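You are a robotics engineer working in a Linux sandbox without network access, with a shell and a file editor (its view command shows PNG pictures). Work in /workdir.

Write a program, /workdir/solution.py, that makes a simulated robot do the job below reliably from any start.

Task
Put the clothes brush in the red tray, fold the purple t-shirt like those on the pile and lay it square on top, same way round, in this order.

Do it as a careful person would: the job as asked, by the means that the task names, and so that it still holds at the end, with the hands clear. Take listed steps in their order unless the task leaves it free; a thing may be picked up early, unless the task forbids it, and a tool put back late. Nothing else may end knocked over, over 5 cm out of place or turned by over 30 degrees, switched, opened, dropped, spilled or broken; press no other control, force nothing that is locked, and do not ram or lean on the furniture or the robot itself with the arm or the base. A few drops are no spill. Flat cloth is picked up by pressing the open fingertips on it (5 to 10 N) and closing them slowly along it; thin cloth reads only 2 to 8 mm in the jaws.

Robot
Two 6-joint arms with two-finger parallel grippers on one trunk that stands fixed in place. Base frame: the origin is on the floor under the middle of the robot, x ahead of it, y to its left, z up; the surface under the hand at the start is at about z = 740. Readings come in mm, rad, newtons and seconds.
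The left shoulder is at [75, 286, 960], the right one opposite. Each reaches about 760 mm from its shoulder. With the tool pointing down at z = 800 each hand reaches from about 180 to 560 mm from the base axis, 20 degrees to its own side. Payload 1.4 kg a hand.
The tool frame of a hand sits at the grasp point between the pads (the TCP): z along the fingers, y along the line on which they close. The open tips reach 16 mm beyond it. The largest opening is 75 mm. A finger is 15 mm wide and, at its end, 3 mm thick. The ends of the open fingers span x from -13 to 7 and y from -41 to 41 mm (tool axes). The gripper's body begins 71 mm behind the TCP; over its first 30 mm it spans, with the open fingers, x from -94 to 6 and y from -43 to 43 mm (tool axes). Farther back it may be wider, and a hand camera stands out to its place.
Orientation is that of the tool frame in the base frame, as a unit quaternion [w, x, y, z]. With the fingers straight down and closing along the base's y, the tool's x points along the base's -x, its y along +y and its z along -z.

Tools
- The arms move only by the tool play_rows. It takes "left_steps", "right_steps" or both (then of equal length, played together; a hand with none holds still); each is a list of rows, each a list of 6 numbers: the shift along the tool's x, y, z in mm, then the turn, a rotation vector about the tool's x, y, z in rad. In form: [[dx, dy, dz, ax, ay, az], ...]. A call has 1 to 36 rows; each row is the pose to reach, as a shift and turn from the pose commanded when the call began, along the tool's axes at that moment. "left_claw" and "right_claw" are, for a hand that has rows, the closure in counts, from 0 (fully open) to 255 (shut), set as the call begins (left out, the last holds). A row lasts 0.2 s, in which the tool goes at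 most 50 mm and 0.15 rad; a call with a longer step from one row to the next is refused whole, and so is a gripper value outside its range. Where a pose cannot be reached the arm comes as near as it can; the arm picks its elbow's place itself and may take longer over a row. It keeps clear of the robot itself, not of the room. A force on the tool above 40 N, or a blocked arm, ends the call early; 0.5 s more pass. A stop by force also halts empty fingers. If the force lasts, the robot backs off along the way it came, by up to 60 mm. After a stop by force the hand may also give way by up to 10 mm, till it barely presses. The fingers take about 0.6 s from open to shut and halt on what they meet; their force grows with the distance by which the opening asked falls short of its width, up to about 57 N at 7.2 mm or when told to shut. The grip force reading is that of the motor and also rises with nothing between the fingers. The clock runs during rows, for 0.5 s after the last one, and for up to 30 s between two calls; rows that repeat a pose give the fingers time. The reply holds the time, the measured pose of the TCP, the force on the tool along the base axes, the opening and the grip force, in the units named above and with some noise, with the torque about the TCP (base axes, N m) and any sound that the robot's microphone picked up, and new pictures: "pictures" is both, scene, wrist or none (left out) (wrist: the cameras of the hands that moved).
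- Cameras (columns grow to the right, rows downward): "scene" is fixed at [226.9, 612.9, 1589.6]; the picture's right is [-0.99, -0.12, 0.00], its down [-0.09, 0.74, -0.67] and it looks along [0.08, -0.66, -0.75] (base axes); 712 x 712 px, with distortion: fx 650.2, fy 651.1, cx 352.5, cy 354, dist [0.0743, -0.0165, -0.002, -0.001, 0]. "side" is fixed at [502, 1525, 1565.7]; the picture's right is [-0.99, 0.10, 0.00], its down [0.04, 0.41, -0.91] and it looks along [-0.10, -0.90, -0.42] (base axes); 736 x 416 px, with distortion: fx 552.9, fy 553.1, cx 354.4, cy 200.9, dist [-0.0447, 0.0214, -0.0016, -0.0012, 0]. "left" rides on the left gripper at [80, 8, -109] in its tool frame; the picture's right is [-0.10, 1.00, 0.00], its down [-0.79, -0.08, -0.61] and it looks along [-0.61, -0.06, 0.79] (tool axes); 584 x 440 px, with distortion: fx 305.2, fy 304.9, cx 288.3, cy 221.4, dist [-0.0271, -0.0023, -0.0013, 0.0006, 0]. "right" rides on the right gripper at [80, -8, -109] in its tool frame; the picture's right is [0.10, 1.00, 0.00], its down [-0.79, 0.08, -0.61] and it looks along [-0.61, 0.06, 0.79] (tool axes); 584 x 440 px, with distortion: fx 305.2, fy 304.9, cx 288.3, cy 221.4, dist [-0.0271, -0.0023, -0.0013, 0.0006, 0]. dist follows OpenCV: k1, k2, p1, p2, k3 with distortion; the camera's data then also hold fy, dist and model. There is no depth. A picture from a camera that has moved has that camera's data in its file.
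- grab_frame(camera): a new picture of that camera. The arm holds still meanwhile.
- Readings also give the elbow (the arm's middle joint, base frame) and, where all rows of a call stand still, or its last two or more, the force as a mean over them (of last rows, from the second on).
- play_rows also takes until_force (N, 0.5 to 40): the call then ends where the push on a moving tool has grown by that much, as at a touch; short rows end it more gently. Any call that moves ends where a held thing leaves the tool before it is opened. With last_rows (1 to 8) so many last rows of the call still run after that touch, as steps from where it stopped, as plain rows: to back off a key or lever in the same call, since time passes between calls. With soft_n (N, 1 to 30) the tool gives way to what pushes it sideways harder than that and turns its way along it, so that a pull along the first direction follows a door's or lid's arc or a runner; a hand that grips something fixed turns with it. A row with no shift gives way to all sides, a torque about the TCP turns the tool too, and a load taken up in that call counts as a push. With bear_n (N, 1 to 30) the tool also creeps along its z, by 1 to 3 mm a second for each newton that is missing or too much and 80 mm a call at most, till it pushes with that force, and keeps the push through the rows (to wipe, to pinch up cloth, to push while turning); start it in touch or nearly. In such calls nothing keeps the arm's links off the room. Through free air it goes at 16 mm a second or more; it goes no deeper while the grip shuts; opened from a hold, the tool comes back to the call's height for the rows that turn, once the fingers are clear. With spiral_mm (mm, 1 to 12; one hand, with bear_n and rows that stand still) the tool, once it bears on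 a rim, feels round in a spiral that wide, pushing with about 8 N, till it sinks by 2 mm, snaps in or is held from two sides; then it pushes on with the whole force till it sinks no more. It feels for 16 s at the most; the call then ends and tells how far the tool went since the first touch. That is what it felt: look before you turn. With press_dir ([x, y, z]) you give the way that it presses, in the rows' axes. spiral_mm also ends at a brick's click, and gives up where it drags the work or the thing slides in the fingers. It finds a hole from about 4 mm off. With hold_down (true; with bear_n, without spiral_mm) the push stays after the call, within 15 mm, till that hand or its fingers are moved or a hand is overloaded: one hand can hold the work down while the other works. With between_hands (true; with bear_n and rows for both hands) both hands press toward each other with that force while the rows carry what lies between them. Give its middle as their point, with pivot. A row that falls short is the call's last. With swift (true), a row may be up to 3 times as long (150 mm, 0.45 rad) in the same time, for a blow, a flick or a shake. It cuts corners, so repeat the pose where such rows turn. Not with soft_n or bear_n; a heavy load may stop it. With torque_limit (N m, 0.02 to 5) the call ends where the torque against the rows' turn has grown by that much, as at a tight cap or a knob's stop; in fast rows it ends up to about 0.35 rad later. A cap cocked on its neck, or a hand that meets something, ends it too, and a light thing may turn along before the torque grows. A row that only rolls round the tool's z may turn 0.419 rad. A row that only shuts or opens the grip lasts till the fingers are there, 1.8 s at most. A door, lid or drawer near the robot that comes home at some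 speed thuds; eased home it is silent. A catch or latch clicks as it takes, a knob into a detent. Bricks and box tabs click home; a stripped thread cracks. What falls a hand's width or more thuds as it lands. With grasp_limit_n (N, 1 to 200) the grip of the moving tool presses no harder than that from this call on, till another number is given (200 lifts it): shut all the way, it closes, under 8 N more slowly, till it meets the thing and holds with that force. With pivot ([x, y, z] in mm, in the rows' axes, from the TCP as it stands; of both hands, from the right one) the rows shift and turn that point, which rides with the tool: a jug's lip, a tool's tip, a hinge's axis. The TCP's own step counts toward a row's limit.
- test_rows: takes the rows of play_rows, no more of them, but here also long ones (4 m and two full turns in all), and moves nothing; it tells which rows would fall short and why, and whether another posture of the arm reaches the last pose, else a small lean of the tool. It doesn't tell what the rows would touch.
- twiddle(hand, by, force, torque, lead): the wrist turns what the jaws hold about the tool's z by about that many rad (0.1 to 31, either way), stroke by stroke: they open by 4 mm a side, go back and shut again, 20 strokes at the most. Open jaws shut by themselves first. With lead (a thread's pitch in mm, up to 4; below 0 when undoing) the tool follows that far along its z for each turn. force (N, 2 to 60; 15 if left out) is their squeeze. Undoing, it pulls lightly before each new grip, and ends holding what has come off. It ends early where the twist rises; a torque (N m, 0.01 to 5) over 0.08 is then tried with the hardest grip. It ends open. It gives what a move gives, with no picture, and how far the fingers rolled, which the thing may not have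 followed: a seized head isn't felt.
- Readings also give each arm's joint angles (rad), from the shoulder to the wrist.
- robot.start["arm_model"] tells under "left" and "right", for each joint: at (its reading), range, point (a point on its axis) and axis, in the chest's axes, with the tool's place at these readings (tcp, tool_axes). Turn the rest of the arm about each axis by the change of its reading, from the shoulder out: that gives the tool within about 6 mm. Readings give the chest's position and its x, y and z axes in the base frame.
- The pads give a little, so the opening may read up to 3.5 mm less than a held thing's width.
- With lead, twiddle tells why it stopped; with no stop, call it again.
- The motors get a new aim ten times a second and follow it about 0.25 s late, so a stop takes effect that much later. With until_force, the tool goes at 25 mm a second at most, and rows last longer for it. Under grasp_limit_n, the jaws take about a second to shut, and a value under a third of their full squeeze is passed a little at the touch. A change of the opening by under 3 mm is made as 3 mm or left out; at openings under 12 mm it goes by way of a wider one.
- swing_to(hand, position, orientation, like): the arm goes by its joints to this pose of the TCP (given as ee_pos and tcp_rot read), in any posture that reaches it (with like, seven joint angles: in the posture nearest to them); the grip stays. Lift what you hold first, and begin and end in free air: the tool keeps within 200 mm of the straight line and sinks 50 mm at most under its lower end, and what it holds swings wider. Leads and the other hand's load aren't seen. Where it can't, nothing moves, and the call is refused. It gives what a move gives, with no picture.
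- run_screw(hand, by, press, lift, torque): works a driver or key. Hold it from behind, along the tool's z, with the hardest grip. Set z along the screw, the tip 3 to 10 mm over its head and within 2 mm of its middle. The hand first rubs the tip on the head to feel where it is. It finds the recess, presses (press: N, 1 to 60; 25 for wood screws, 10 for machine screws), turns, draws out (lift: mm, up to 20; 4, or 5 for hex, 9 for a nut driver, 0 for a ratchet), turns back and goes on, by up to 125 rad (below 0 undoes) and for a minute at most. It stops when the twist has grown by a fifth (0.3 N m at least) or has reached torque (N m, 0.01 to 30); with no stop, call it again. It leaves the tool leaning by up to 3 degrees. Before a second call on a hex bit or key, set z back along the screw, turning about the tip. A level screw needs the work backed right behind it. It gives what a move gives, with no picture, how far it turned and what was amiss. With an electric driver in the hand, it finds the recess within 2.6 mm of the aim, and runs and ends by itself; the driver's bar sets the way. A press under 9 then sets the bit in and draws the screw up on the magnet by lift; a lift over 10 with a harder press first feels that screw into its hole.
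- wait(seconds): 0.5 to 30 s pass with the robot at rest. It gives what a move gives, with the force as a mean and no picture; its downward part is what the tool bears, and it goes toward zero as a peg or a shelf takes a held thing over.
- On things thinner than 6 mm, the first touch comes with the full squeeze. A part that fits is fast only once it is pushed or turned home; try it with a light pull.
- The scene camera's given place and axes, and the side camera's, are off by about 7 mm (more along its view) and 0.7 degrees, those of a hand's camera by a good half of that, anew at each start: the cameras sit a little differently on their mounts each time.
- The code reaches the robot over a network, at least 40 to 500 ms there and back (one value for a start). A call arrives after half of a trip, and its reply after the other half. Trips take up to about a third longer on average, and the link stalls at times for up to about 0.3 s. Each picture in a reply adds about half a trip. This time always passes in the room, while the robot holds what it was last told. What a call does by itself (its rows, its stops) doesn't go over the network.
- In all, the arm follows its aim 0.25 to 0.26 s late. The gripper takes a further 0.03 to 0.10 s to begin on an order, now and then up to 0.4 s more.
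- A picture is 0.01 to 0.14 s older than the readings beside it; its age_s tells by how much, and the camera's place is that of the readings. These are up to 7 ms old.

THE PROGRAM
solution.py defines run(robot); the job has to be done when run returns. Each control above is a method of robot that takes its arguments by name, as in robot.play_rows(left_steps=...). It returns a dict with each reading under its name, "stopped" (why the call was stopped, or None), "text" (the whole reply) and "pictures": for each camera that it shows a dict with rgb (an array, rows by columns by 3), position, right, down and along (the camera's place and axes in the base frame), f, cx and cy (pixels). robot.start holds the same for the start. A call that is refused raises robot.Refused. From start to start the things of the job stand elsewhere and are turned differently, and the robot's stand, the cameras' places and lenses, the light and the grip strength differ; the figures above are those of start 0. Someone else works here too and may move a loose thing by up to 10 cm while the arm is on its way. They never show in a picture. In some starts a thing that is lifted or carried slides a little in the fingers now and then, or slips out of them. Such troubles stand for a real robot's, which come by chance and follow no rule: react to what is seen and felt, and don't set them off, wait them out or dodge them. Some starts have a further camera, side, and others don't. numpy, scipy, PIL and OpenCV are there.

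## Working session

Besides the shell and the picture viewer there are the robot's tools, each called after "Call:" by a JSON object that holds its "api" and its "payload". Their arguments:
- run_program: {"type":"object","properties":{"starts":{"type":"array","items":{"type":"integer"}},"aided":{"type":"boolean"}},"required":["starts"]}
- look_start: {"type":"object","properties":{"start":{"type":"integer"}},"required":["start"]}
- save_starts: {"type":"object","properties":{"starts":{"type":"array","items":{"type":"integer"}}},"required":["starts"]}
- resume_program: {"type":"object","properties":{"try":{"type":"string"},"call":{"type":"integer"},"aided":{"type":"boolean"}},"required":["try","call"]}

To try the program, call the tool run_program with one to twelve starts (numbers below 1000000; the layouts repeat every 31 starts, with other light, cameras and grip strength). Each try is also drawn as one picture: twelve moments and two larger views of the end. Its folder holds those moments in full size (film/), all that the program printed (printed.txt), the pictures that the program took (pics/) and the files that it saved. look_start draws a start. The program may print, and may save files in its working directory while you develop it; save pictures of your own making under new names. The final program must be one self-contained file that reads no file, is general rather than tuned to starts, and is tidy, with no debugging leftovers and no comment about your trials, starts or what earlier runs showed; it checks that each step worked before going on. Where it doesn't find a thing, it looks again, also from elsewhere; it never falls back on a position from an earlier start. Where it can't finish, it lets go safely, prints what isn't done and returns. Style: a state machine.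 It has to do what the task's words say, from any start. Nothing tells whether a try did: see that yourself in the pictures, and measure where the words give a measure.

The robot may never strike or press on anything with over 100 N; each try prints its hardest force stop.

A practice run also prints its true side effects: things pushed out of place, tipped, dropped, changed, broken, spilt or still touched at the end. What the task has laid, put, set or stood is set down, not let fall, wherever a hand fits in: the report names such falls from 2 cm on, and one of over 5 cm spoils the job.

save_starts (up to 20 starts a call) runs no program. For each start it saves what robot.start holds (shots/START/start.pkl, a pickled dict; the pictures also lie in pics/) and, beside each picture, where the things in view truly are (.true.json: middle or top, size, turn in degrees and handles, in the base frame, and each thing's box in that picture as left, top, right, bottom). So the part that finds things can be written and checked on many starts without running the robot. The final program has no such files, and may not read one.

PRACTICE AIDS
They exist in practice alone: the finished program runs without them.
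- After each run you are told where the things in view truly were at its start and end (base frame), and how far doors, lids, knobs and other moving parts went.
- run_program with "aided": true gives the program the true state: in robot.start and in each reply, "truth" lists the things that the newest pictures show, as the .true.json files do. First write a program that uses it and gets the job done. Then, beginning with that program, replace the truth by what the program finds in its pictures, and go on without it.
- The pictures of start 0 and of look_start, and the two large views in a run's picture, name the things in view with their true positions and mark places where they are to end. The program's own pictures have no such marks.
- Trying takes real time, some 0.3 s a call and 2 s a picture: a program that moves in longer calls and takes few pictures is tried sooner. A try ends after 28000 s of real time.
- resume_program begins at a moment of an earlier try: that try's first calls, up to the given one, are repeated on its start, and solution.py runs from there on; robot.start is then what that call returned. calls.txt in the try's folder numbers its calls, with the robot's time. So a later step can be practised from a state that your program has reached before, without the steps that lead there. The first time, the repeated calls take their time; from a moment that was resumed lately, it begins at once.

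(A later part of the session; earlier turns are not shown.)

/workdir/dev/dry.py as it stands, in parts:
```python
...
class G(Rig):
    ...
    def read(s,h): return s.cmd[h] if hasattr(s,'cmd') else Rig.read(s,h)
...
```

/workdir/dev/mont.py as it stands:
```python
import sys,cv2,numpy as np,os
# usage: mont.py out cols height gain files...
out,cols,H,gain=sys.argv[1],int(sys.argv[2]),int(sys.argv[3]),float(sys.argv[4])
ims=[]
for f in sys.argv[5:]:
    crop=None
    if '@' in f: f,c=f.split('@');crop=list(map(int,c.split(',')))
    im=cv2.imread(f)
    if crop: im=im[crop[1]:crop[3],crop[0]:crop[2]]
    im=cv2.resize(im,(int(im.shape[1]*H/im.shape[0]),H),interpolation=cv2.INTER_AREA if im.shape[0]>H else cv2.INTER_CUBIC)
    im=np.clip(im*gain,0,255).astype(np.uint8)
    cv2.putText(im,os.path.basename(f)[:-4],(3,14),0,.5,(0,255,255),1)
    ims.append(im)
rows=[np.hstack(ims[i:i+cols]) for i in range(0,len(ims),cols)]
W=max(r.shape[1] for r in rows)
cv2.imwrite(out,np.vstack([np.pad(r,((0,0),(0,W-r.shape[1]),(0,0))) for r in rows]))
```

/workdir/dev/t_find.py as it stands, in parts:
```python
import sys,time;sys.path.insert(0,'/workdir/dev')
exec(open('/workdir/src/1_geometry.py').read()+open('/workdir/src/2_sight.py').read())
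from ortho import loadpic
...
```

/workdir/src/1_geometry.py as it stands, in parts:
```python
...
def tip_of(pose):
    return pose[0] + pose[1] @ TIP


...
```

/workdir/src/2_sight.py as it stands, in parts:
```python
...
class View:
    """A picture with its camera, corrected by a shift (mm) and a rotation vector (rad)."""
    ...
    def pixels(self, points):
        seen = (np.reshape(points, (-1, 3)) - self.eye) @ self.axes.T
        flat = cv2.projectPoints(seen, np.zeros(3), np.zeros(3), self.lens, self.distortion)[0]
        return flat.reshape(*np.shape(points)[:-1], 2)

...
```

Call:
{"api": "run_program", "payload": {"starts": [0,31,22,25,6,7,8,24,26,5,13,29], "aided": true}}

```text
start 0: the program ran to its end; ended at 141 s after 98 calls; force stops 0; side effects: none; picture: runs/017_start0/film.png
truly, at the start (base frame, mm): clothes brush middle [711.0, -438.0, 757.0], turned -27.0 degrees; red tray top [315.0, 295.0, 744.0], turned -90.0 degrees; purple t-shirt middle [444.0, -40.0, 742.0], its own corners (two of the hem, then the upper outer ends) [[184.0, 142.0, 742.0], [184.0, -222.0, 743.0], [571.0, -315.0, 743.0], [571.0, 234.0, 743.0]], the middle of its top edge [668.0, -40.0, 742.0], 100% lying open; folded purple t-shirt middle [428.0, -477.0, 771.0], turned -96.0 degrees; folded purple t-shirt middle [425.0, -478.0, 750.0], turned -99.0 degrees; red tray middle [315.0, 295.0, 754.0], turned -90.0 degrees
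truly, at the end (base frame, mm): clothes brush middle [714.0, -438.0, 757.0], turned -26.0 degrees; red tray top [315.0, 295.0, 744.0], turned -90.0 degrees; purple t-shirt middle [444.0, -40.0, 742.0], its own corners (two of the hem, then the upper outer ends) [[184.0, 142.0, 742.0], [184.0, -222.0, 743.0], [571.0, -315.0, 743.0], [571.0, 234.0, 743.0]], the middle of its top edge [668.0, -40.0, 742.0], 100% lying open; folded purple t-shirt middle [427.0, -477.0, 771.0], turned -96.0 degrees; folded purple t-shirt middle [425.0, -478.0, 750.0], turned -99.0 degrees; red tray middle [315.0, 295.0, 754.0], turned -90.0 degrees
t 141.1 states 12

start 31: the program ran to its end; ended at 163 s after 99 calls; force stops 0; side effects: none; picture: runs/017_start31/film.png
truly, at the start (base frame, mm): clothes brush middle [711.0, -438.0, 757.0], turned -27.0 degrees; red tray top [315.0, 295.0, 744.0], turned -90.0 degrees; purple t-shirt middle [444.0, -40.0, 742.0], its own corners (two of the hem, then the upper outer ends) [[184.0, 142.0, 742.0], [184.0, -222.0, 743.0], [571.0, -315.0, 743.0], [571.0, 234.0, 743.0]], the middle of its top edge [668.0, -40.0, 742.0], 100% lying open; folded purple t-shirt middle [428.0, -477.0, 771.0], turned -96.0 degrees; folded purple t-shirt middle [425.0, -478.0, 750.0], turned -99.0 degrees; red tray middle [315.0, 295.0, 754.0], turned -90.0 degrees
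truly, at the end (base frame, mm): clothes brush middle [738.0, -459.0, 757.0], turned -36.0 degrees; red tray top [315.0, 295.0, 744.0], turned -90.0 degrees; purple t-shirt middle [444.0, -40.0, 742.0], its own corners (two of the hem, then the upper outer ends) [[184.0, 142.0, 742.0], [184.0, -222.0, 743.0], [571.0, -315.0, 743.0], [571.0, 234.0, 743.0]], the middle of its top edge [668.0, -40.0, 742.0], 100% lying open; folded purple t-shirt middle [416.0, -479.0, 750.0], turned -98.0 degrees; folded purple t-shirt middle [382.0, -486.0, 771.0], turned -92.0 degrees; red tray middle [315.0, 295.0, 754.0], turned -90.0 degrees
the brush is not in the hand
t 162.6 states 12

start 22: the program ran to its end; ended at 98 s after 60 calls; force stops 0; side effects: none; picture: runs/017_start22/film.png
truly, at the start (base frame, mm): clothes brush middle [694.0, -274.0, 757.0], turned -179.0 degrees; red tray top [365.0, 395.0, 744.0], turned -90.0 degrees; purple t-shirt middle [494.0, 60.0, 742.0], its own corners (two of the hem, then the upper outer ends) [[234.0, 242.0, 742.0], [234.0, -122.0, 743.0], [621.0, -215.0, 743.0], [621.0, 334.0, 743.0]], the middle of its top edge [718.0, 60.0, 742.0], 100% lying open; folded purple t-shirt middle [377.0, -351.0, 771.0], turned -93.0 degrees; folded purple t-shirt middle [375.0, -351.0, 750.0], turned -96.0 degrees; red tray middle [365.0, 395.0, 754.0], turned -90.0 degrees
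truly, at the end (base frame, mm): clothes brush middle [366.0, 387.0, 761.0], turned -91.0 degrees; red tray top [365.0, 395.0, 744.0], turned -90.0 degrees; purple t-shirt middle [494.0, 60.0, 742.0], its own corners (two of the hem, then the upper outer ends) [[234.0, 242.0, 742.0], [234.0, -122.0, 743.0], [621.0, -215.0, 742.0], [621.0, 334.0, 742.0]], the middle of its top edge [718.0, 60.0, 742.0], 100% lying open; red tray middle [365.0, 395.0, 754.0], turned -90.0 degrees; folded purple t-shirt middle [377.0, -351.0, 771.0], turned -93.0 degrees
t 97.9 states 7

start 25: the program ran to its end; ended at 136 s after 66 calls; force stops 0; side effects: none; picture: runs/017_start25/film.png
truly, at the start (base frame, mm): clothes brush middle [741.0, -464.0, 757.0], turned 170.0 degrees; red tray top [315.0, 295.0, 744.0], turned -90.0 degrees; purple t-shirt middle [444.0, -40.0, 742.0], its own corners (two of the hem, then the upper outer ends) [[184.0, 142.0, 742.0], [184.0, -222.0, 743.0], [571.0, -315.0, 743.0], [571.0, 234.0, 743.0]], the middle of its top edge [668.0, -40.0, 742.0], 100% lying open; folded purple t-shirt middle [350.0, -478.0, 771.0], turned -116.0 degrees; folded purple t-shirt middle [349.0, -469.0, 750.0], turned -119.0 degrees; red tray middle [315.0, 295.0, 754.0], turned -90.0 degrees
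truly, at the end (base frame, mm): clothes brush middle [742.0, -464.0, 757.0], turned 170.0 degrees; red tray top [315.0, 295.0, 744.0], turned -90.0 degrees; purple t-shirt middle [444.0, -40.0, 742.0], its own corners (two of the hem, then the upper outer ends) [[184.0, 142.0, 742.0], [184.0, -222.0, 743.0], [571.0, -315.0, 743.0], [571.0, 234.0, 743.0]], the middle of its top edge [668.0, -40.0, 742.0], 100% lying open; folded purple t-shirt middle [347.0, -470.0, 750.0], turned -119.0 degrees; folded purple t-shirt middle [338.0, -482.0, 771.0], turned -114.0 degrees; red tray middle [315.0, 295.0, 754.0], turned -90.0 degrees
t 135.6 states 12

start 6: the program ran to its end; ended at 86 s after 53 calls; force stops 0; side effects: none; picture: runs/017_start6/film.png
truly, at the start (base frame, mm): clothes brush middle [733.0, -392.0, 757.0], turned -43.0 degrees; red tray top [315.0, 295.0, 744.0], turned -90.0 degrees; purple t-shirt middle [444.0, -40.0, 742.0], its own corners (two of the hem, then the upper outer ends) [[184.0, 142.0, 742.0], [184.0, -222.0, 743.0], [571.0, -315.0, 743.0], [571.0, 234.0, 743.0]], the middle of its top edge [668.0, -40.0, 742.0], 100% lying open; folded purple t-shirt middle [350.0, -420.0, 771.0], turned -99.0 degrees; folded purple t-shirt middle [348.0, -424.0, 750.0], turned -102.0 degrees; red tray middle [315.0, 295.0, 754.0], turned -90.0 degrees
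truly, at the end (base frame, mm): clothes brush middle [326.0, 296.0, 761.0], turned -83.0 degrees; red tray top [315.0, 295.0, 744.0], turned -90.0 degrees; purple t-shirt middle [444.0, -40.0, 742.0], its own corners (two of the hem, then the upper outer ends) [[184.0, 142.0, 742.0], [184.0, -222.0, 743.0], [571.0, -315.0, 742.0], [571.0, 234.0, 742.0]], the middle of its top edge [668.0, -40.0, 742.0], 100% lying open; folded purple t-shirt middle [350.0, -420.0, 771.0], turned -99.0 degrees; folded purple t-shirt middle [348.0, -424.0, 750.0], turned -102.0 degrees; red tray middle [315.0, 295.0, 754.0], turned -90.0 degrees
t 85.6 states 5

start 7: the program ran to its end; ended at 96 s after 53 calls; force stops 0; side effects: none; picture: runs/017_start7/film.png
truly, at the start (base frame, mm): clothes brush middle [715.0, -314.0, 757.0], turned 26.0 degrees; red tray top [315.0, 395.0, 744.0], turned -90.0 degrees; purple t-shirt middle [444.0, 60.0, 742.0], its own corners (two of the hem, then the upper outer ends) [[184.0, 242.0, 742.0], [184.0, -122.0, 743.0], [571.0, -215.0, 743.0], [571.0, 334.0, 743.0]], the middle of its top edge [668.0, 60.0, 742.0], 100% lying open; folded purple t-shirt middle [359.0, -349.0, 771.0], turned -88.0 degrees; folded purple t-shirt middle [357.0, -344.0, 750.0], turned -90.0 degrees; red tray middle [315.0, 395.0, 754.0], turned -90.0 degrees
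truly, at the end (base frame, mm): clothes brush middle [321.0, 399.0, 761.0], turned 88.0 degrees; red tray top [315.0, 395.0, 744.0], turned -90.0 degrees; purple t-shirt middle [444.0, 60.0, 742.0], its own corners (two of the hem, then the upper outer ends) [[184.0, 242.0, 742.0], [184.0, -122.0, 743.0], [571.0, -215.0, 742.0], [571.0, 334.0, 742.0]], the middle of its top edge [668.0, 60.0, 742.0], 100% lying open; red tray middle [315.0, 395.0, 754.0], turned -90.0 degrees; folded purple t-shirt middle [359.0, -349.0, 771.0], turned -88.0 degrees; folded purple t-shirt middle [357.0, -344.0, 750.0], turned -90.0 degrees
t 95.0 states 5

start 8: the program ran to its end; ended at 94 s after 52 calls; force stops 0; side effects: none; picture: runs/017_start8/film.png
truly, at the start (base frame, mm): clothes brush middle [720.0, -383.0, 757.0], turned -91.0 degrees; red tray top [365.0, 395.0, 744.0], turned -90.0 degrees; purple t-shirt middle [494.0, 60.0, 742.0], its own corners (two of the hem, then the upper outer ends) [[234.0, 242.0, 742.0], [234.0, -122.0, 743.0], [621.0, -215.0, 743.0], [621.0, 334.0, 743.0]], the middle of its top edge [718.0, 60.0, 742.0], 100% lying open; folded purple t-shirt middle [452.0, -374.0, 771.0], turned -76.0 degrees; folded purple t-shirt middle [451.0, -364.0, 750.0], turned -78.0 degrees; red tray middle [365.0, 395.0, 754.0], turned -90.0 degrees
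truly, at the end (base frame, mm): clothes brush middle [360.0, 390.0, 761.0], turned -86.0 degrees; red tray top [365.0, 395.0, 744.0], turned -90.0 degrees; purple t-shirt middle [494.0, 60.0, 742.0], its own corners (two of the hem, then the upper outer ends) [[234.0, 242.0, 742.0], [234.0, -122.0, 743.0], [621.0, -215.0, 742.0], [621.0, 334.0, 743.0]], the middle of its top edge [718.0, 60.0, 742.0], 100% lying open; red tray middle [365.0, 395.0, 754.0], turned -90.0 degrees
t 93.0 states 5

start 24: the program ran to its end; ended at 36 s after 37 calls; force stops 0; side effects: none; picture: runs/017_start24/film.png
truly, at the start (base frame, mm): clothes brush middle [668.0, -212.0, 757.0], turned 177.0 degrees; red tray top [365.0, 445.0, 744.0], turned -90.0 degrees; purple t-shirt middle [494.0, 110.0, 742.0], its own corners (two of the hem, then the upper outer ends) [[234.0, 292.0, 742.0], [234.0, -72.0, 743.0], [621.0, -165.0, 743.0], [621.0, 384.0, 743.0]], the middle of its top edge [718.0, 110.0, 742.0], 100% lying open; folded purple t-shirt middle [378.0, -277.0, 771.0], turned -99.0 degrees; folded purple t-shirt middle [376.0, -280.0, 750.0], turned -101.0 degrees; red tray middle [365.0, 445.0, 754.0], turned -90.0 degrees
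truly, at the end (base frame, mm): clothes brush middle [668.0, -212.0, 757.0], turned 177.0 degrees; red tray top [365.0, 445.0, 744.0], turned -90.0 degrees; purple t-shirt middle [494.0, 110.0, 742.0], its own corners (two of the hem, then the upper outer ends) [[234.0, 292.0, 742.0], [234.0, -72.0, 743.0], [621.0, -165.0, 743.0], [621.0, 384.0, 743.0]], the middle of its top edge [718.0, 110.0, 742.0], 100% lying open; red tray middle [365.0, 445.0, 754.0], turned -90.0 degrees
the pile is not to be seen
the pile is not to be seen
the pile is not to be seen
the pile is not to be seen
the pile is not to be seen
the pile is not to be seen
the pile is not to be seen
the pile is not to be seen
the pile is not to be seen
the pile is not to be seen
the pile is not to be seen
the pile is not to be seen
t 33.1 states 12

start 26: the program ran to its end; ended at 87 s after 53 calls; force stops 0; side effects: none; picture: runs/017_start26/film.png
truly, at the start (base frame, mm): clothes brush middle [693.0, -445.0, 757.0], turned 32.0 degrees; red tray top [315.0, 295.0, 744.0], turned -90.0 degrees; purple t-shirt middle [444.0, -40.0, 742.0], its own corners (two of the hem, then the upper outer ends) [[184.0, 142.0, 742.0], [184.0, -222.0, 743.0], [571.0, -315.0, 743.0], [571.0, 234.0, 743.0]], the middle of its top edge [668.0, -40.0, 742.0], 100% lying open; folded purple t-shirt middle [324.0, -458.0, 771.0], turned -86.0 degrees; folded purple t-shirt middle [324.0, -452.0, 750.0], turned -89.0 degrees; red tray middle [315.0, 295.0, 754.0], turned -90.0 degrees
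truly, at the end (base frame, mm): clothes brush middle [313.0, 296.0, 761.0], turned 94.0 degrees; red tray top [315.0, 295.0, 744.0], turned -90.0 degrees; purple t-shirt middle [444.0, -40.0, 742.0], its own corners (two of the hem, then the upper outer ends) [[184.0, 142.0, 742.0], [184.0, -222.0, 743.0], [571.0, -315.0, 742.0], [571.0, 234.0, 743.0]], the middle of its top edge [668.0, -40.0, 742.0], 100% lying open; folded purple t-shirt middle [324.0, -458.0, 771.0], turned -86.0 degrees; folded purple t-shirt middle [324.0, -452.0, 750.0], turned -89.0 degrees; red tray middle [315.0, 295.0, 754.0], turned -90.0 degrees
t 86.2 states 5

start 5: the program ran to its end; ended at 94 s after 53 calls; force stops 0; side effects: none; picture: runs/017_start5/film.png
truly, at the start (base frame, mm): clothes brush middle [711.0, -269.0, 757.0], turned -105.0 degrees; red tray top [315.0, 445.0, 744.0], turned -90.0 degrees; purple t-shirt middle [444.0, 110.0, 742.0], its own corners (two of the hem, then the upper outer ends) [[184.0, 292.0, 742.0], [184.0, -72.0, 743.0], [571.0, -164.0, 743.0], [571.0, 384.0, 743.0]], the middle of its top edge [668.0, 110.0, 742.0], 100% lying open; folded purple t-shirt middle [395.0, -299.0, 771.0], turned -80.0 degrees; folded purple t-shirt middle [395.0, -289.0, 750.0], turned -83.0 degrees; red tray middle [315.0, 445.0, 754.0], turned -90.0 degrees
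truly, at the end (base frame, mm): clothes brush middle [319.0, 442.0, 761.0], turned -87.0 degrees; red tray top [315.0, 445.0, 744.0], turned -90.0 degrees; purple t-shirt middle [444.0, 110.0, 742.0], its own corners (two of the hem, then the upper outer ends) [[184.0, 292.0, 742.0], [184.0, -72.0, 743.0], [571.0, -165.0, 742.0], [571.0, 385.0, 742.0]], the middle of its top edge [668.0, 110.0, 742.0], 100% lying open; red tray middle [315.0, 445.0, 754.0], turned -90.0 degrees
t 93.6 states 5

start 13: the program ran to its end; ended at 89 s after 53 calls; force stops 0; side effects: none; picture: runs/017_start13/film.png
truly, at the start (base frame, mm): clothes brush middle [619.0, -464.0, 757.0], turned 71.0 degrees; red tray top [315.0, 295.0, 744.0], turned -90.0 degrees; purple t-shirt middle [444.0, -40.0, 742.0], its own corners (two of the hem, then the upper outer ends) [[184.0, 142.0, 742.0], [184.0, -222.0, 743.0], [571.0, -315.0, 743.0], [571.0, 234.0, 743.0]], the middle of its top edge [668.0, -40.0, 742.0], 100% lying open; folded purple t-shirt middle [355.0, -415.0, 771.0], turned -99.0 degrees; folded purple t-shirt middle [353.0, -419.0, 750.0], turned -102.0 degrees; red tray middle [315.0, 295.0, 754.0], turned -90.0 degrees
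truly, at the end (base frame, mm): clothes brush middle [317.0, 298.0, 761.0], turned 91.0 degrees; red tray top [315.0, 295.0, 744.0], turned -90.0 degrees; purple t-shirt middle [444.0, -40.0, 742.0], its own corners (two of the hem, then the upper outer ends) [[184.0, 142.0, 742.0], [184.0, -222.0, 743.0], [571.0, -315.0, 742.0], [571.0, 234.0, 742.0]], the middle of its top edge [668.0, -40.0, 742.0], 100% lying open; folded purple t-shirt middle [355.0, -415.0, 771.0], turned -99.0 degrees; folded purple t-shirt middle [353.0, -419.0, 750.0], turned -102.0 degrees; red tray middle [315.0, 295.0, 754.0], turned -90.0 degrees
t 88.5 states 5

start 29: the program ran to its end; ended at 79 s after 53 calls; force stops 0; side effects: none; picture: runs/017_start29/film.png
truly, at the start (base frame, mm): clothes brush middle [582.0, -345.0, 757.0], turned -12.0 degrees; red tray top [315.0, 345.0, 744.0], turned -90.0 degrees; purple t-shirt middle [444.0, 10.0, 742.0], its own corners (two of the hem, then the upper outer ends) [[184.0, 192.0, 742.0], [184.0, -172.0, 743.0], [571.0, -265.0, 743.0], [571.0, 284.0, 743.0]], the middle of its top edge [668.0, 10.0, 742.0], 100% lying open; folded purple t-shirt middle [324.0, -419.0, 771.0], turned -82.0 degrees; folded purple t-shirt middle [324.0, -411.0, 750.0], turned -85.0 degrees; red tray middle [315.0, 345.0, 754.0], turned -90.0 degrees
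truly, at the end (base frame, mm): clothes brush middle [319.0, 344.0, 761.0], turned -83.0 degrees; red tray top [315.0, 345.0, 744.0], turned -90.0 degrees; purple t-shirt middle [444.0, 10.0, 742.0], its own corners (two of the hem, then the upper outer ends) [[184.0, 192.0, 742.0], [184.0, -172.0, 743.0], [571.0, -265.0, 742.0], [571.0, 284.0, 742.0]], the middle of its top edge [668.0, 10.0, 742.0], 100% lying open; folded purple t-shirt middle [324.0, -419.0, 771.0], turned -82.0 degrees; folded purple t-shirt middle [324.0, -411.0, 750.0], turned -85.0 degrees; red tray middle [315.0, 345.0, 754.0], turned -90.0 degrees
t 78.5 states 5
```

```bash
cd /workdir/runs; sed -n '/STATE/,$p' 017_start0/log.txt | head -32 | cut -c1-190; echo ......; sed -n '/STATE/,$p' 017_start25/log.txt | head -18 | cut -c1-190; echo .....; sed -n '/STATE/,$p' 017_start22/log.txt | head -18 | cut -c1-190; echo ....; sed -n '/STATE/,$p' 017_start31/log.txt | head -20 | cut -c1-190; grep ^test 017_start0/log.txt | cut -c1-200
```

```text
STATE find_brush
[10] move<travel<park<look rows=23 t=46.1 real=6 stop=None
    right tip [  23.9 -571.2  913.3] off [ 0.9 -1.1 -0.9] lag [0. 0. 0.] rot [ 0.1 -0.1  0.3] F [0.8, -2.5, 0.8] w 0.0 38.6
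find ['brush'] [ 710.8 -436.7   65.7] 1.02
find ['tray'] [314.7 295.1  -0.1] 1.0
find ['pile'] [ 421.3 -478.3   -6.1] 0.91
STATE draw_brush
[11] move<travel<draw_brush<<module> rows=22 t=53.1 real=7 stop=None
    right tip [ 701.3 -453.5  808.6] off [-1.2  1.4  4.9] lag [0. 0. 0.] rot [0.1 0.7 0.2] F [-5.7, 2.6, 0.1] w 0.0 38.4
find ['brush'] [ 710.7 -436.1   65.4] 1.02
[12] move<draw_brush<<module><_run_code rows=5 t=55.4 real=3 stop=None
    right tip [ 707.3 -455.8  774. ] off [ 4.7 -0.9 10.3] lag [ 1.2 -1.4 -2.4] rot [-0.2 -1.2  0.2] F [-6.0, 2.3, 1.7] w 0.0 39.3
[13] move<shift<draw_brush<<module> rows=6 t=57.3 real=3 stop=None
    right tip [ 659.5 -424.9  759.2] off [ 0.9 -2.9 -4.5] lag [ 1.2 -1.4 -2.4] rot [0.1 0.1 0.2] F [4.9, -0.5, -1.5] w 0.0 38.4
[14] move<shift<draw_brush<<module> rows=3 t=58.7 real=2 stop=None
    right tip [ 658.3 -424.   826.5] off [-0.3 -2.1 -7.2] lag [ 1.2 -1.4 -2.4] rot [0.2 0.2 0.2] F [0.2, 0.6, -1.3] w 0.0 39.0
STATE find_brush
[15] move<travel<park<look rows=20 t=63.5 real=7 stop=None
    right tip [  27.5 -572.5  913.2] off [ 4.5 -2.4 -1.1] lag [0. 0. 0.] rot [-0.2 -0.2  0.2] F [0.6, 0.1, -0.3] w 0.0 38.7
find ['brush'] [ 713.3 -437.3   66.1] 1.02
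find ['tray'] [314.6 295.2  -0.1] 1.0
find ['pile'] [ 421.3 -478.4   -5.9] 0.92
STATE draw_brush
[16] move<travel<draw_brush<<module> rows=23 t=69.8 real=6 stop=None
    right tip [ 708.7 -437.8  805.7] off [-4.6 -0.5  1.8] lag [0. 0. 0.] rot [0.2 0.3 0.1] F [-10.4, 2.8, 0.1] w 0.0 38.8
find ['brush'] [ 713.2 -437.    65.8] 1.02
[17] move<draw_brush<<module><_run_code rows=5 t=72.0 real=2 stop=None
    right tip [ 719.  -437.7  774.4] off [ 5.7 -0.4 10.5] lag [ 4.6  0.5 -0.9] rot [-0.  -0.8  0.3] F [-0.7, -0.1, 0.0] w 0.0 38.4
[18] move<shift<draw_brush<<module> rows=6 t=73.9 real=3 stop=None
    right tip [ 664.4 -447.7  759.3] off [ 4.6  2.1 -4.7] lag [ 4.6  0.5 -0.9] rot [ 0.2  0.6 -0.1] F [2.9, -0.7, -1.2] w 0.0 39.3
[19] move<shift<draw_brush<<module> rows=3 t=75.3 real=2 stop=None
    right tip [ 661.1 -448.4  826. ] off [ 1.3  1.4 -8. ] lag [ 4.6  0.5 -0.9] rot [ 0.2  0.6 -0.1] F [2.8, -0.3, -1.1] w 0.0 39.0
......
STATE find_brush
[10] move<travel<park<look rows=23 t=35.7 real=6 stop=None
    right tip [  22.9 -571.   914.3] off [-0.1 -0.9  0. ] lag [0. 0. 0.] rot [-0.4  0.3 -0.2] F [-0.2, -3.4, 1.4] w 0.0 38.7
find ['brush'] [ 741.4 -464.9   79. ] 1.01
find ['tray'] [315.3 295.9   0. ] 0.98
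find ['pile'] [ 347.2 -478.1  -26. ] 0.87
STATE draw_brush
[11] move<travel<draw_brush<<module> rows=23 t=43.4 real=9 stop=None
    right tip [ 739.1 -463.7  805.2] off [-2.3  1.2  0.5] lag [0. 0. 0.] rot [0.2 0.3 0.1] F [-7.9, 2.0, 0.6] w 0.0 39.7
find ['brush'] [ 740.9 -465.8   79.3] 0.81
[12] move<draw_brush<<module><_run_code rows=5 t=45.4 real=3 stop=None
    right tip [ 745.4 -465.5  772.9] off [ 4.  -0.6  8.2] lag [ 2.3 -1.2 -0.3] rot [-0.  -0.8  0.1] F [-3.4, 0.1, 0.5] w 0.0 39.1
[13] move<shift<draw_brush<<module> rows=11 t=48.2 real=5 stop=None
    right tip [ 643.4 -441.   762.6] off [ 4.  -0.8 -2. ] lag [ 2.3 -1.2 -0.3] rot [ 0.1 -0.2  0.1] F [5.2, -0.2, -1.6] w 0.0 39.0
[14] move<shift<draw_brush<<module> rows=3 t=49.5 real=2 stop=None
    right tip [ 640.9 -440.6  829. ] off [ 1.6 -0.4 -5.6] lag [ 2.3 -1.2 -0.3] rot [0.2 0.2 0. ] F [-0.5, 0.1, -2.0] w 0.0 38.9
STATE find_brush
[15] move<travel<park<look rows=19 t=53.9 real=6 stop=None
.....
STATE find_brush
[10] move<travel<park<look rows=29 t=33.4 real=8 stop=None
    right tip [  23.  -572.   914.4] off [ 0.  -1.9  0.2] lag [0. 0. 0.] rot [-0.1  0.2  0.1] F [0.1, -2.1, -0.3] w 0.0 37.3
find ['brush'] [ 694.8 -274.7  -89.2] 1.0
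find ['tray'] [365.2 395.8  -0.1] 0.98
find ['pile'] [ 377.8 -352.3   -1.2] 0.87
STATE draw_brush
[11] move<travel<draw_brush<<module> rows=24 t=40.1 real=7 stop=None
    right tip [ 691.3 -275.   802.7] off [-3.6 -0.3 -0.5] lag [0. 0. 0.] rot [-0.   0.6  0.4] F [-5.7, -0.6, 1.1] w 0.0 37.0
find ['brush'] None 0.7
[12] move<draw_brush<<module><_run_code rows=4 t=41.8 real=2 stop=None
    right tip [ 703.8 -272.8  777.7] off [ 9.   1.9 14.6] lag [3.6 0.3 0.2] rot [ 0.  -1.3  0.3] F [-1.3, -0.3, 1.5] w 0.0 37.5
[13] move<shift<draw_brush<<module> rows=6 t=43.7 real=3 stop=None
    right tip [ 665.4 -295.7  777.9] off [19.4  4.2 14.7] lag [3.6 0.3 0.2] rot [ 0.1 -3.5  0.1] F [8.6, 2.4, 0.7] w 0.0 37.9
[14] move<shift<draw_brush<<module> rows=3 t=45.0 real=2 stop=None
    right tip [ 649.8 -297.8  828.6] off [ 3.9  2.1 -4.5] lag [3.6 0.3 0.2] rot [0.  0.2 0.3] F [6.8, -0.7, -3.2] w 0.0 37.5
STATE find_brush
[15] move<travel<park<look rows=22 t=50.1 real=6 stop=None
....
STATE find_brush
[10] move<travel<park<look rows=22 t=57.0 real=7 stop=None
    right tip [  24.7 -571.2  911.4] off [ 1.7 -1.1 -2.8] lag [0. 0. 0.] rot [-0.  -0.3  0.6] F [-0.1, 0.9, -0.1] w 0.0 40.4
find ['brush'] [ 711.1 -436.7   64.7] 1.02
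find ['tray'] [314.9 295.2   0. ] 1.0
find ['pile'] [ 422.1 -477.2   -6.3] 0.93
STATE pass_brush
[11] move<travel<take_brush<pass_brush rows=23 t=65.0 real=7 stop=None
    right tip [ 720.  -434.1  816.3] off [-2.5 -2.3  1.4] lag [0. 0. 0.] rot [-0.   0.1 -0.2] F [-11.3, 3.8, 0.0] w 74.8 0.0
find ['brush'] [ 711.  -435.5   64.2] 0.84
[12] move<take_brush<pass_brush<<module> rows=3 t=67.2 real=2 stop=None
    right tip [ 723.6 -431.8  766.8] off [ 1.1 -0.1  1.9] lag [ 2.5  2.3 -0.7] rot [0.1 0.1 0.1] F [-8.9, 2.7, 1.5] w 74.8 0.1
[13] grip<take_brush<pass_brush<<module> rows=1 t=68.8 real=2 stop=None
    right tip [ 729.3 -432.1  773.5] off [ 6.8 -0.4  8.6] lag [ 2.5  2.3 -0.7] rot [-0.2 -1.5  0.3] F [0.6, -1.0, 1.8] w 0.0 44.1
TROUBLE the brush is not in the hand
[14] grip<<module><_run_code<_run_module_as_main rows=1 t=70.3 real=2 stop=None
    right tip [ 725.7 -431.4  766.9] off [3.2 0.3 2. ] lag [ 2.5  2.3 -0.7] rot [-0.  -0.3 -0. ] F [-1.7, 0.9, 0.5] w 74.8 0.0
[15] move<<module><_run_code<_run_module_as_main rows=2 t=71.7 real=2 stop=None
    right tip [ 721.6 -426.1  822.4] off [ -3.4   3.2 -31.9] lag [ 2.5  2.3 -0.7] rot [1.  2.8 0.1] F [1.0, -0.6, -2.0] w 74.8 0.0
STATE find_brush
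test left 200 -7 14 [138.6 -78.8 862.7] left hand would fall short: row 1, 2 (row 1: the arm would meet the robot's body; short by 506.0 mm and 0.855 rad; another posture
test left 200 -7 22 [138.6 -78.8 854.7] left hand would fall short: row 1, 2 (row 1: the arm would meet the robot's body; short by 507.0 mm and 0.855 rad; no clear postur
test left 200 -11 14 [147.7 -76.  867.3] left hand would fall short: row 1, 2 (row 1: the arm would meet the robot's body; short by 506.0 mm and 0.873 rad; another posture
test left 200 -11 22 [147.7 -76.  859.3] left hand would fall short: row 1, 2 (row 1: the arm would meet the robot's body; short by 508.0 mm and 0.873 rad; no clear postur
test left 200 -15 14 [157.  -73.1 871.3] left hand would fall short: row 1, 2 (row 1: the arm would meet the robot's body; short by 508.0 mm and 0.89 rad; another posture 
test left 200 -15 22 [157.  -73.1 863.3] left hand would fall short: row 1, 2 (row 1: the arm would meet the robot's body; short by 508.0 mm and 0.89 rad; another posture 
test left 200 -19 14 [166.6 -70.2 874.5] left hand would fall short: row 1, 2 (row 1: the arm would meet the robot's body; short by 508.0 mm and 0.908 rad; another posture
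test left 200 -19 22 [166.6 -70.2 866.5] left hand would fall short: row 1, 2 (row 1: the arm would meet the robot's body; short by 510.0 mm and 0.908 rad; another posture
test left 210 -7 14 [148.6 -78.8 862.7] left hand would fall short: row 1, 2 (row 1: the arm would meet the robot's body; short by 510.0 mm and 0.855 rad; another posture
test left 210 -7 22 [148.6 -78.8 854.7] left hand would fall short: row 1, 2 (row 1: the arm would meet the robot's body; short by 512.0 mm and 0.855 rad; no clear postur
test left 210 -11 14 [157.7 -76.  867.3] left hand would fall short: row 1, 2 (row 1: the arm would meet the robot's body; short by 511.0 mm and 0.873 rad; another posture
test left 210 -11 22 [157.7 -76.  859.3] left hand would fall short: row 1, 2 (row 1: the arm would meet the robot's body; short by 512.0 mm and 0.873 rad; no clear postur
test left 210 -15 14 [167.  -73.1 871.3] left hand would fall short: row 1, 2 (row 1: the arm would meet the robot's body; short by 511.0 mm and 0.89 rad; another posture 
test left 210 -15 22 [167.  -73.1 863.3] left hand would fall short: row 1, 2 (row 1: the arm would meet the robot's body; short by 513.0 mm and 0.89 rad; another posture 
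test left 210 -19 14 [176.6 -70.2 874.5] left hand would fall short: row 1, 2 (row 1: the arm would meet the robot's body; short by 513.0 mm and 0.908 rad; another posture
test left 210 -19 22 [176.6 -70.2 866.5] left hand would fall short: row 1, 2 (row 1: the arm would meet the robot's body; short by 513.0 mm and 0.908 rad; another posture
test right 200 -7 14 [138.6  78.8 862.7] every row is in reach
test right 200 -7 22 [138.6  78.8 854.7] right hand would fall short: row 2 (row 2: the arm would meet the robot's body; short by 8.0 mm and 0.0 rad; no clear posture reac
test right 200 -11 14 [147.7  76.  867.3] every row is in reach
test right 200 -11 22 [147.7  76.  859.3] right hand would fall short: row 2 (row 2: the arm would meet the robot's body; short by 3.0 mm and 0.0 rad; no clear posture reac
test right 200 -15 14 [157.   73.1 871.3] every row is in reach
test right 200 -15 22 [157.   73.1 863.3] every row is in reach
test right 200 -19 14 [166.6  70.2 874.5] every row is in reach
test right 200 -19 22 [166.6  70.2 866.5] every row is in reach
test right 210 -7 14 [148.6  78.8 862.7] every row is in reach
test right 210 -7 22 [148.6  78.8 854.7] right hand would fall short: row 2 (row 2: the arm would meet the robot's body; short by 8.0 mm and 0.0 rad; no clear posture reac
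test right 210 -11 14 [157.7  76.  867.3] every row is in reach
test right 210 -11 22 [157.7  76.  859.3] right hand would fall short: row 2 (row 2: the arm would meet the robot's body; short by 3.0 mm and 0.0 rad; no clear posture reac
test right 210 -15 14 [167.   73.1 871.3] every row is in reach
test right 210 -15 22 [167.   73.1 863.3] every row is in reach
test right 210 -19 14 [176.6  70.2 874.5] every row is in reach
test right 210 -19 22 [176.6  70.2 866.5] every row is in reach
```

```bash
cd /workdir/runs; python3 ../dev/mont.py ../view/a.png 4 380 1.2 $(for i in 0 31 22 25 6 7 8 24 26 5 13 29; do ls 017_start$i/pics/*_scene.png | sed -n 2p; done)
```

```text
(no output)
```

View /workdir/view/a.png

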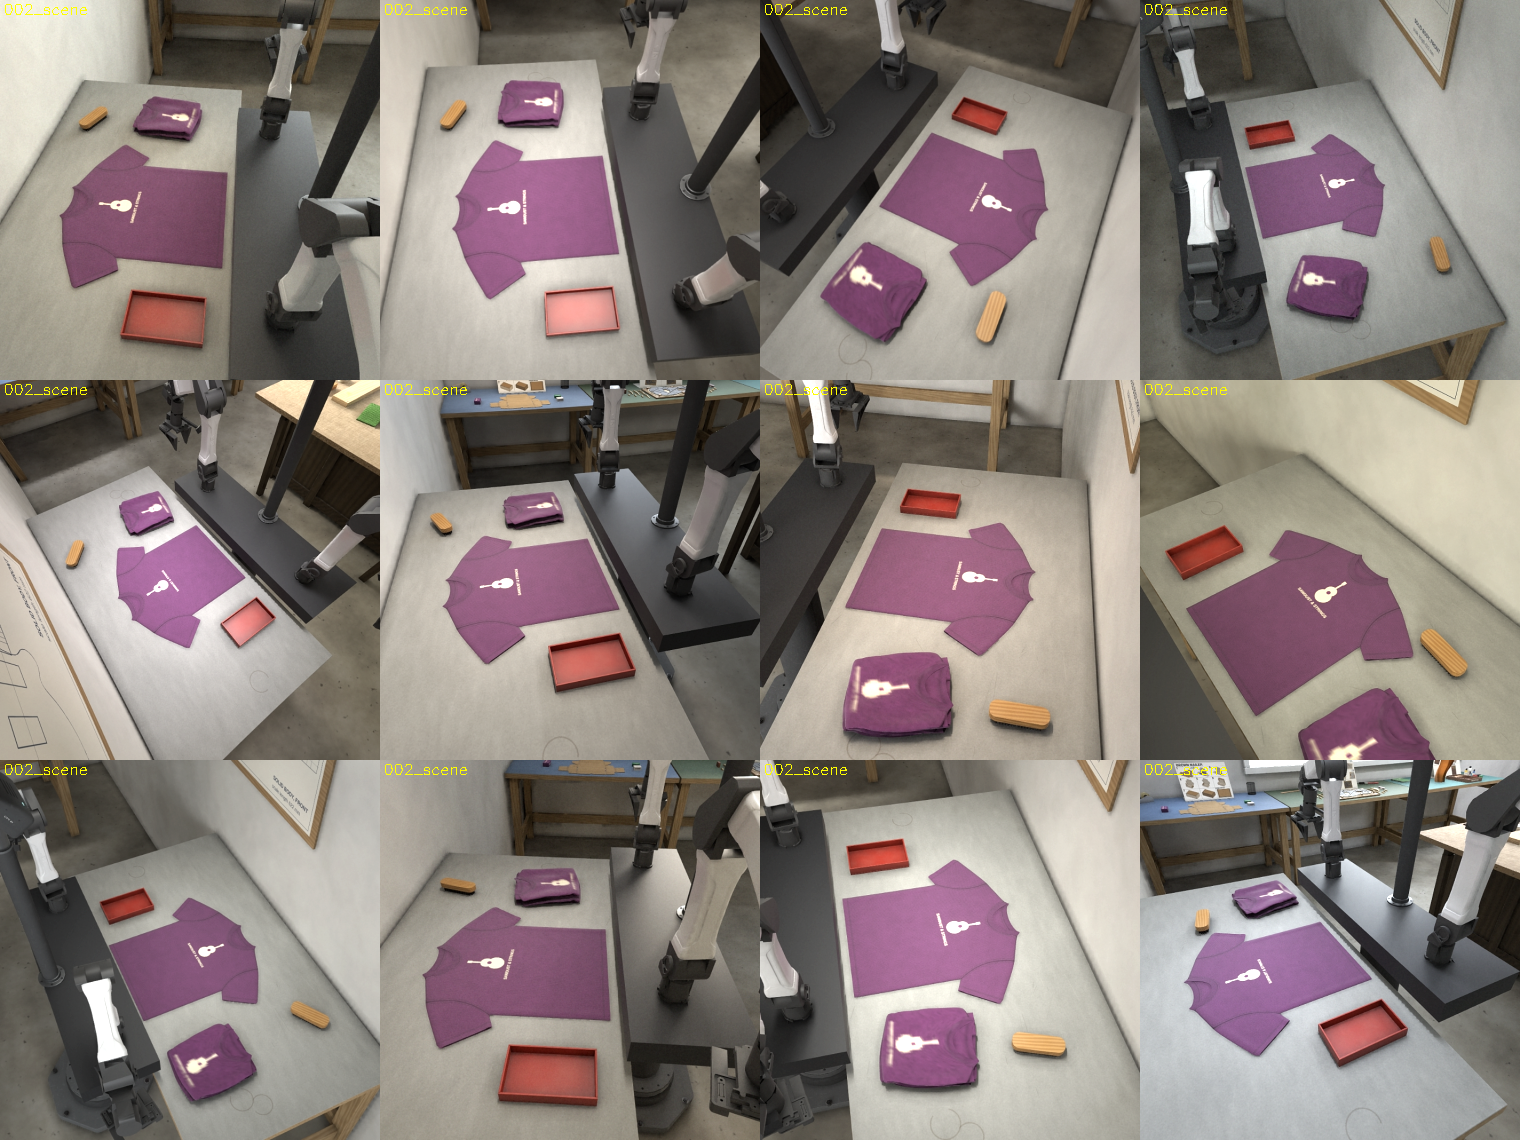

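```bash
cd /workdir/runs; grep -E "STATE|TROUBLE|'pile'" 017_start31/log.txt | cut -c1-100; awk '/STATE draw/{n++} n==1' 017_start31/log.txt | head -12 | cut -c1-170; echo; sed -n '/STATE/,$p' 017_start6/log.txt | cut -c1-175; cat > ../dev/t_cal.py <<'E'
import sys,pickle,glob
exec(open('/workdir/src/1_geometry.py').read()+open('/workdir/src/2_sight.py').read())
rows=[]
for d in sorted(glob.glob('/workdir/runs/017_start*'))[int(sys.argv[1]):int(sys.argv[2])]:
    c,data=pickle.load(open(d+'/calib.pkl','rb'));row=[]
    for h,pic,pose,hp in data[1:]:
        v=View(pic,c);t=tip_of(pose);px=v.pixels(t);k=250/(130*pic['f']/((t-v.eye)@v.axes[2]))
        M=np.array([[k,0,125-k*px[0]],[0,k,165-k*px[1]]])
        im=cv2.warpAffine(pic['rgb'][...,::-1],M,(250,240),flags=cv2.INTER_CUBIC);im=np.clip(im*1.7,0,255).astype(np.uint8)
        q=v.pixels(np.array([pose[0]+pose[1]@o for o in ([7,3,16],[7,-3,16],[-7,-3,16],[-7,3,16],[7,3,16],[7,3,-20])]))
        cv2.polylines(im,[(np.c_[q,np.ones(6)]@M.T).round().astype(np.int32)],False,(0,255,0),1)
        cv2.putText(im,d[-7:]+' '+h,(3,14),0,.45,(0,255,255),1);row.append(im)
    rows.append(np.hstack(row))
cv2.imwrite('/workdir/view/a.png',np.vstack(rows))
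E
python3 ../dev/t_cal.py 0 6
```

```text
{'shirt': array([184., -40.,   0.]), 'pile': array([ 428., -477.,   -6.]), 'tray': array([315., 295.
STATE find_brush
find ['pile'] [ 422.1 -477.2   -6.3] 0.93
STATE pass_brush
TROUBLE the brush is not in the hand
STATE find_brush
find ['pile'] [ 422.2 -477.1   -6.3] 0.93
STATE draw_brush
STATE find_brush
find ['pile'] [ 406.5 -477.4   -6.5] 0.92
STATE draw_brush
STATE find_brush
find ['pile'] [ 395.4 -477.6   -4.1] 0.86
STATE draw_brush
STATE find_brush
find ['pile'] [ 395.4 -477.6   -4. ] 0.86
STATE draw_brush
STATE find_brush
find ['pile'] [ 392.1 -477.4   -3.3] 0.84
STATE draw_brush
STATE draw_brush
[17] move<travel<draw_brush<<module> rows=23 t=83.8 real=8 stop=None
    right tip [ 734.3 -455.1  805.2] off [-3.4  2.5  0.7] lag [0. 0. 0.] rot [0.2 0.7 0.3] F [-9.6, 2.3, 1.1] w 0.0 36.6
find ['brush'] [ 737.7 -455.5   54.7] 0.91
[18] move<draw_brush<<module><_run_code rows=5 t=86.5 real=3 stop=None
    right tip [ 743.5 -459.4  774. ] off [ 5.7 -1.8  9.6] lag [ 3.4 -2.5 -0.4] rot [-0.1 -0.8  0.3] F [-4.6, 2.2, 1.1] w 0.0 35.7
[19] move<shift<draw_brush<<module> rows=6 t=88.6 real=5 stop=None
    right tip [ 694.5 -469.4  772.6] off [10.6 -0.4  8.1] lag [ 3.4 -2.5 -0.4] rot [-0.1 -1.6 -0.2] F [4.3, -1.0, 1.3] w 0.0 36.4
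[20] move<shift<draw_brush<<module> rows=3 t=90.1 real=3 stop=None
    right tip [ 685.2 -467.   825.8] off [ 1.3  2.  -8.6] lag [ 3.4 -2.5 -0.4] rot [ 0.4  0.4 -0.1] F [-4.7, 1.8, -1.2] w 0.0 35.7
STATE find_brush
[21] move<travel<park<look rows=21 t=95.3 real=7 stop=None

STATE find_brush
[10] move<travel<park<look rows=22 t=35.4 real=6 stop=None
    right tip [  23.  -571.   913.3] off [-0.  -0.9 -0.9] lag [0. 0. 0.] rot [-0.  -0.  -0.3] F [0.1, 0.4, -1.3] w 0.0 42.9
find ['brush'] [ 733.7 -390.9   48. ] 1.0
find ['tray'] [314.9 295.3   0. ] 0.98
find ['pile'] [ 353.6 -421.6   -9.3] 0.91
STATE pass_brush
[11] move<travel<take_brush<pass_brush rows=23 t=42.3 real=6 stop=None
    right tip [ 725.3 -408.7  808.3] off [-1.3 -0.2 -2.1] lag [0. 0. 0.] rot [ 0.2  0.3 -0. ] F [-9.3, 2.0, 0.3] w 74.5 0.1
find ['brush'] [ 733.9 -390.7   47.6] 0.84
[12] move<take_brush<pass_brush<<module> rows=3 t=44.0 real=1 stop=None
    right tip [ 728.8 -410.8  767.5] off [ 2.1 -2.2  7. ] lag [1.3 0.2 1.1] rot [ 0.1 -0.1 -0.2] F [-7.1, 1.5, 2.3] w 74.5 0.1
[13] move<shift<settle<take_brush rows=1 t=44.9 real=1 stop=None
    right tip [ 727.1 -407.2  758.6] off [ 0.5  1.4 -1.9] lag [-0.8  2.4 -6. ] rot [ 0.2 -0.1 -0. ] F [8.1, -2.5, 0.3] w 74.5 0.1
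[14] grip<take_brush<pass_brush<<module> rows=1 t=46.5 real=2 stop=None
    right tip [ 726.9 -407.   756.6] off [ 0.2  1.6 -3.8] lag [-0.8  2.4 -6. ] rot [ 0.1 -0.2  0.2] F [2.1, -1.2, -0.5] w 44.1 55.3
[15] move<shift<pass_brush<<module> rows=3 t=47.8 real=2 stop=None
    right tip [ 719.  -405.5  775.9] off [ -7.6   3.  -19.5] lag [-0.8  2.4 -6. ] rot [0.5 1.7 0.1] F [1.3, 0.0, -1.2] w 44.1 55.9
[16] move<pass_brush<<module><_run_code rows=23 t=53.1 real=11 stop=None
    right tip [398.1  54.7 800.4] off [-2.7 -0.3  7.1] lag [-0.8  2.4 13.6] rot [-0.7  0.9  0.5] F [-0.3, -1.2, -1.2] w 44.1 56.1
[17] move<set_brush_down<pass_brush<<module> rows=4 t=54.6 real=6 stop=None
    right tip [399.3  55.6 764.2] off [-1.5  0.6  7.8] lag [ 1.9  2.7 10. ] rot [-0.5  0.8  0.4] F [-0.7, -0.8, -0.4] w 44.1 55.8
[18] grip<set_brush_down<pass_brush<<module> rows=1 t=55.7 real=5 stop=None
    right tip [401.4  56.6 766.1] off [0.7 1.6 9.7] lag [ 1.9  2.7 10. ] rot [-0.2  0.2  0.1] F [-1.4, -1.8, -0.9] w 62.2 0.0
[19] move<shift<set_brush_down<pass_brush rows=3 t=57.0 real=2 stop=None
    right tip [401.9  55.8 837.4] off [1.2 0.8 6. ] lag [ 1.9  2.7 10. ] rot [-0.2  0.2  0.1] F [-0.7, 0.1, -1.8] w 62.2 0.1
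[20] move<shift<pass_brush<<module> rows=2 t=58.1 real=2 stop=None
    right tip [403.1  57.  897.6] off [2.4 2.  6.2] lag [ 1.9  2.7 10. ] rot [-0.2  0.2  0.1] F [-1.2, -0.6, -1.6] w 62.2 0.0
STATE find_brush
[21] move<travel<park<look rows=26 t=64.0 real=8 stop=None
    right tip [  22.1 -571.8  914.3] off [-0.9 -1.7  0.1] lag [0. 0. 0.] rot [ 0.   0.2 -0.2] F [0.1, -2.4, 0.5] w 62.2 0.0
find ['brush'] [409.5  54.1  31.2] 0.8
find ['tray'] [314.9 295.2   0.1] 0.98
find ['pile'] [ 353.2 -421.6   -9.3] 0.91
STATE brush_to_tray
[22] move<travel<take_brush<brush_to_tray rows=21 t=69.4 real=6 stop=None
    left tip [408.4  54.8 804.8] off [-1.1  0.6  1.8] lag [0. 0. 0.] rot [-0.1 -0.  -0. ] F [-5.0, 2.9, 0.7] w 74.8 0.0
find ['brush'] None 0.7
[23] move<take_brush<brush_to_tray<<module> rows=3 t=71.0 real=1 stop=None
    left tip [412.4  52.3 755.6] off [ 2.9 -1.8  2.6] lag [ 1.1 -0.6 -0.9] rot [-0.2 -0.4 -0. ] F [-0.2, -0.7, 0.7] w 74.8 0.1
[24] move<shift<settle<take_brush rows=1 t=71.9 real=2 stop=None
    left tip [408.2  54.8 750.3] off [-1.3  0.6 -2.7] lag [-1.8  1.2 -3.5] rot [-0.1 -0.  -0. ] F [1.1, -0.7, 0.0] w 74.8 0.0
[25] grip<take_brush<brush_to_tray<<module> rows=1 t=73.5 real=5 stop=None
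    left tip [408.5  55.2 750.2] off [-1.   1.  -2.8] lag [-1.8  1.2 -3.5] rot [-0.1  0.1  0.1] F [-1.1, 0.2, 0.4] w 42.7 55.8
[26] move<shift<brush_to_tray<<module> rows=3 t=74.8 real=5 stop=None
    left tip [405.8  56.6 785.9] off [-3.7  2.5 -9.1] lag [-1.8  1.2 -3.5] rot [0.2 0.6 0.1] F [0.2, -0.4, -1.5] w 42.7 55.7
[27] move<brush_to_tray<<module><_run_code rows=11 t=77.7 real=6 stop=None
    left tip [312.7 296.  795.2] off [-2.2  0.8  3. ] lag [-1.8  1.2  5.6] rot [0.3 0.3 0.3] F [4.1, -1.7, -3.0] w 42.7 55.5
find ['tray'] None 0.7
[28] move<set_brush_down<brush_to_tray<<module> rows=4 t=79.5 real=3 stop=None
    left tip [316.5 296.2 755.2] off [1.6 1.  5. ] lag [0.5 0.4 4.1] rot [ 0.3 -0.3  0.2] F [-0.9, 1.0, 1.0] w 42.7 56.0
[29] grip<set_brush_down<brush_to_tray<<module> rows=1 t=80.6 real=1 stop=None
    left tip [316.5 295.9 754.7] off [1.6 0.7 4.5] lag [0.5 0.4 4.1] rot [ 0.1 -0.3  0.2] F [0.2, -0.2, -0.5] w 61.7 0.0
[30] move<shift<set_brush_down<brush_to_tray rows=3 t=81.8 real=1 stop=None
    left tip [313.2 296.9 827.4] off [-1.8  1.7  2.2] lag [0.5 0.4 4.1] rot [0.1 0.5 0.3] F [-0.3, -0.4, -2.0] w 61.7 0.0
[31] move<shift<brush_to_tray<<module> rows=2 t=82.9 real=1 stop=None
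    left tip [313.9 296.3 887.2] off [-1.   1.1  2. ] lag [0.5 0.4 4.1] rot [0.1 0.3 0.1] F [-0.8, -0.8, -3.5] w 61.7 0.1
STATE find_brush
[32] move<travel<park<look rows=10 t=85.6 real=3 stop=None
    left tip [ 23.5 569.4 913.3] off [ 0.5 -0.7 -0.9] lag [0. 0. 0.] rot [-0.3  0.  -0.1] F [0.6, 3.0, -0.1] w 61.7 0.1
find ['brush'] [324.4 295.7 187.5] 0.97
find ['tray'] [314.9 295.3   0. ] 0.98
find ['pile'] [ 353.1 -421.6   -9.4] 0.91
```

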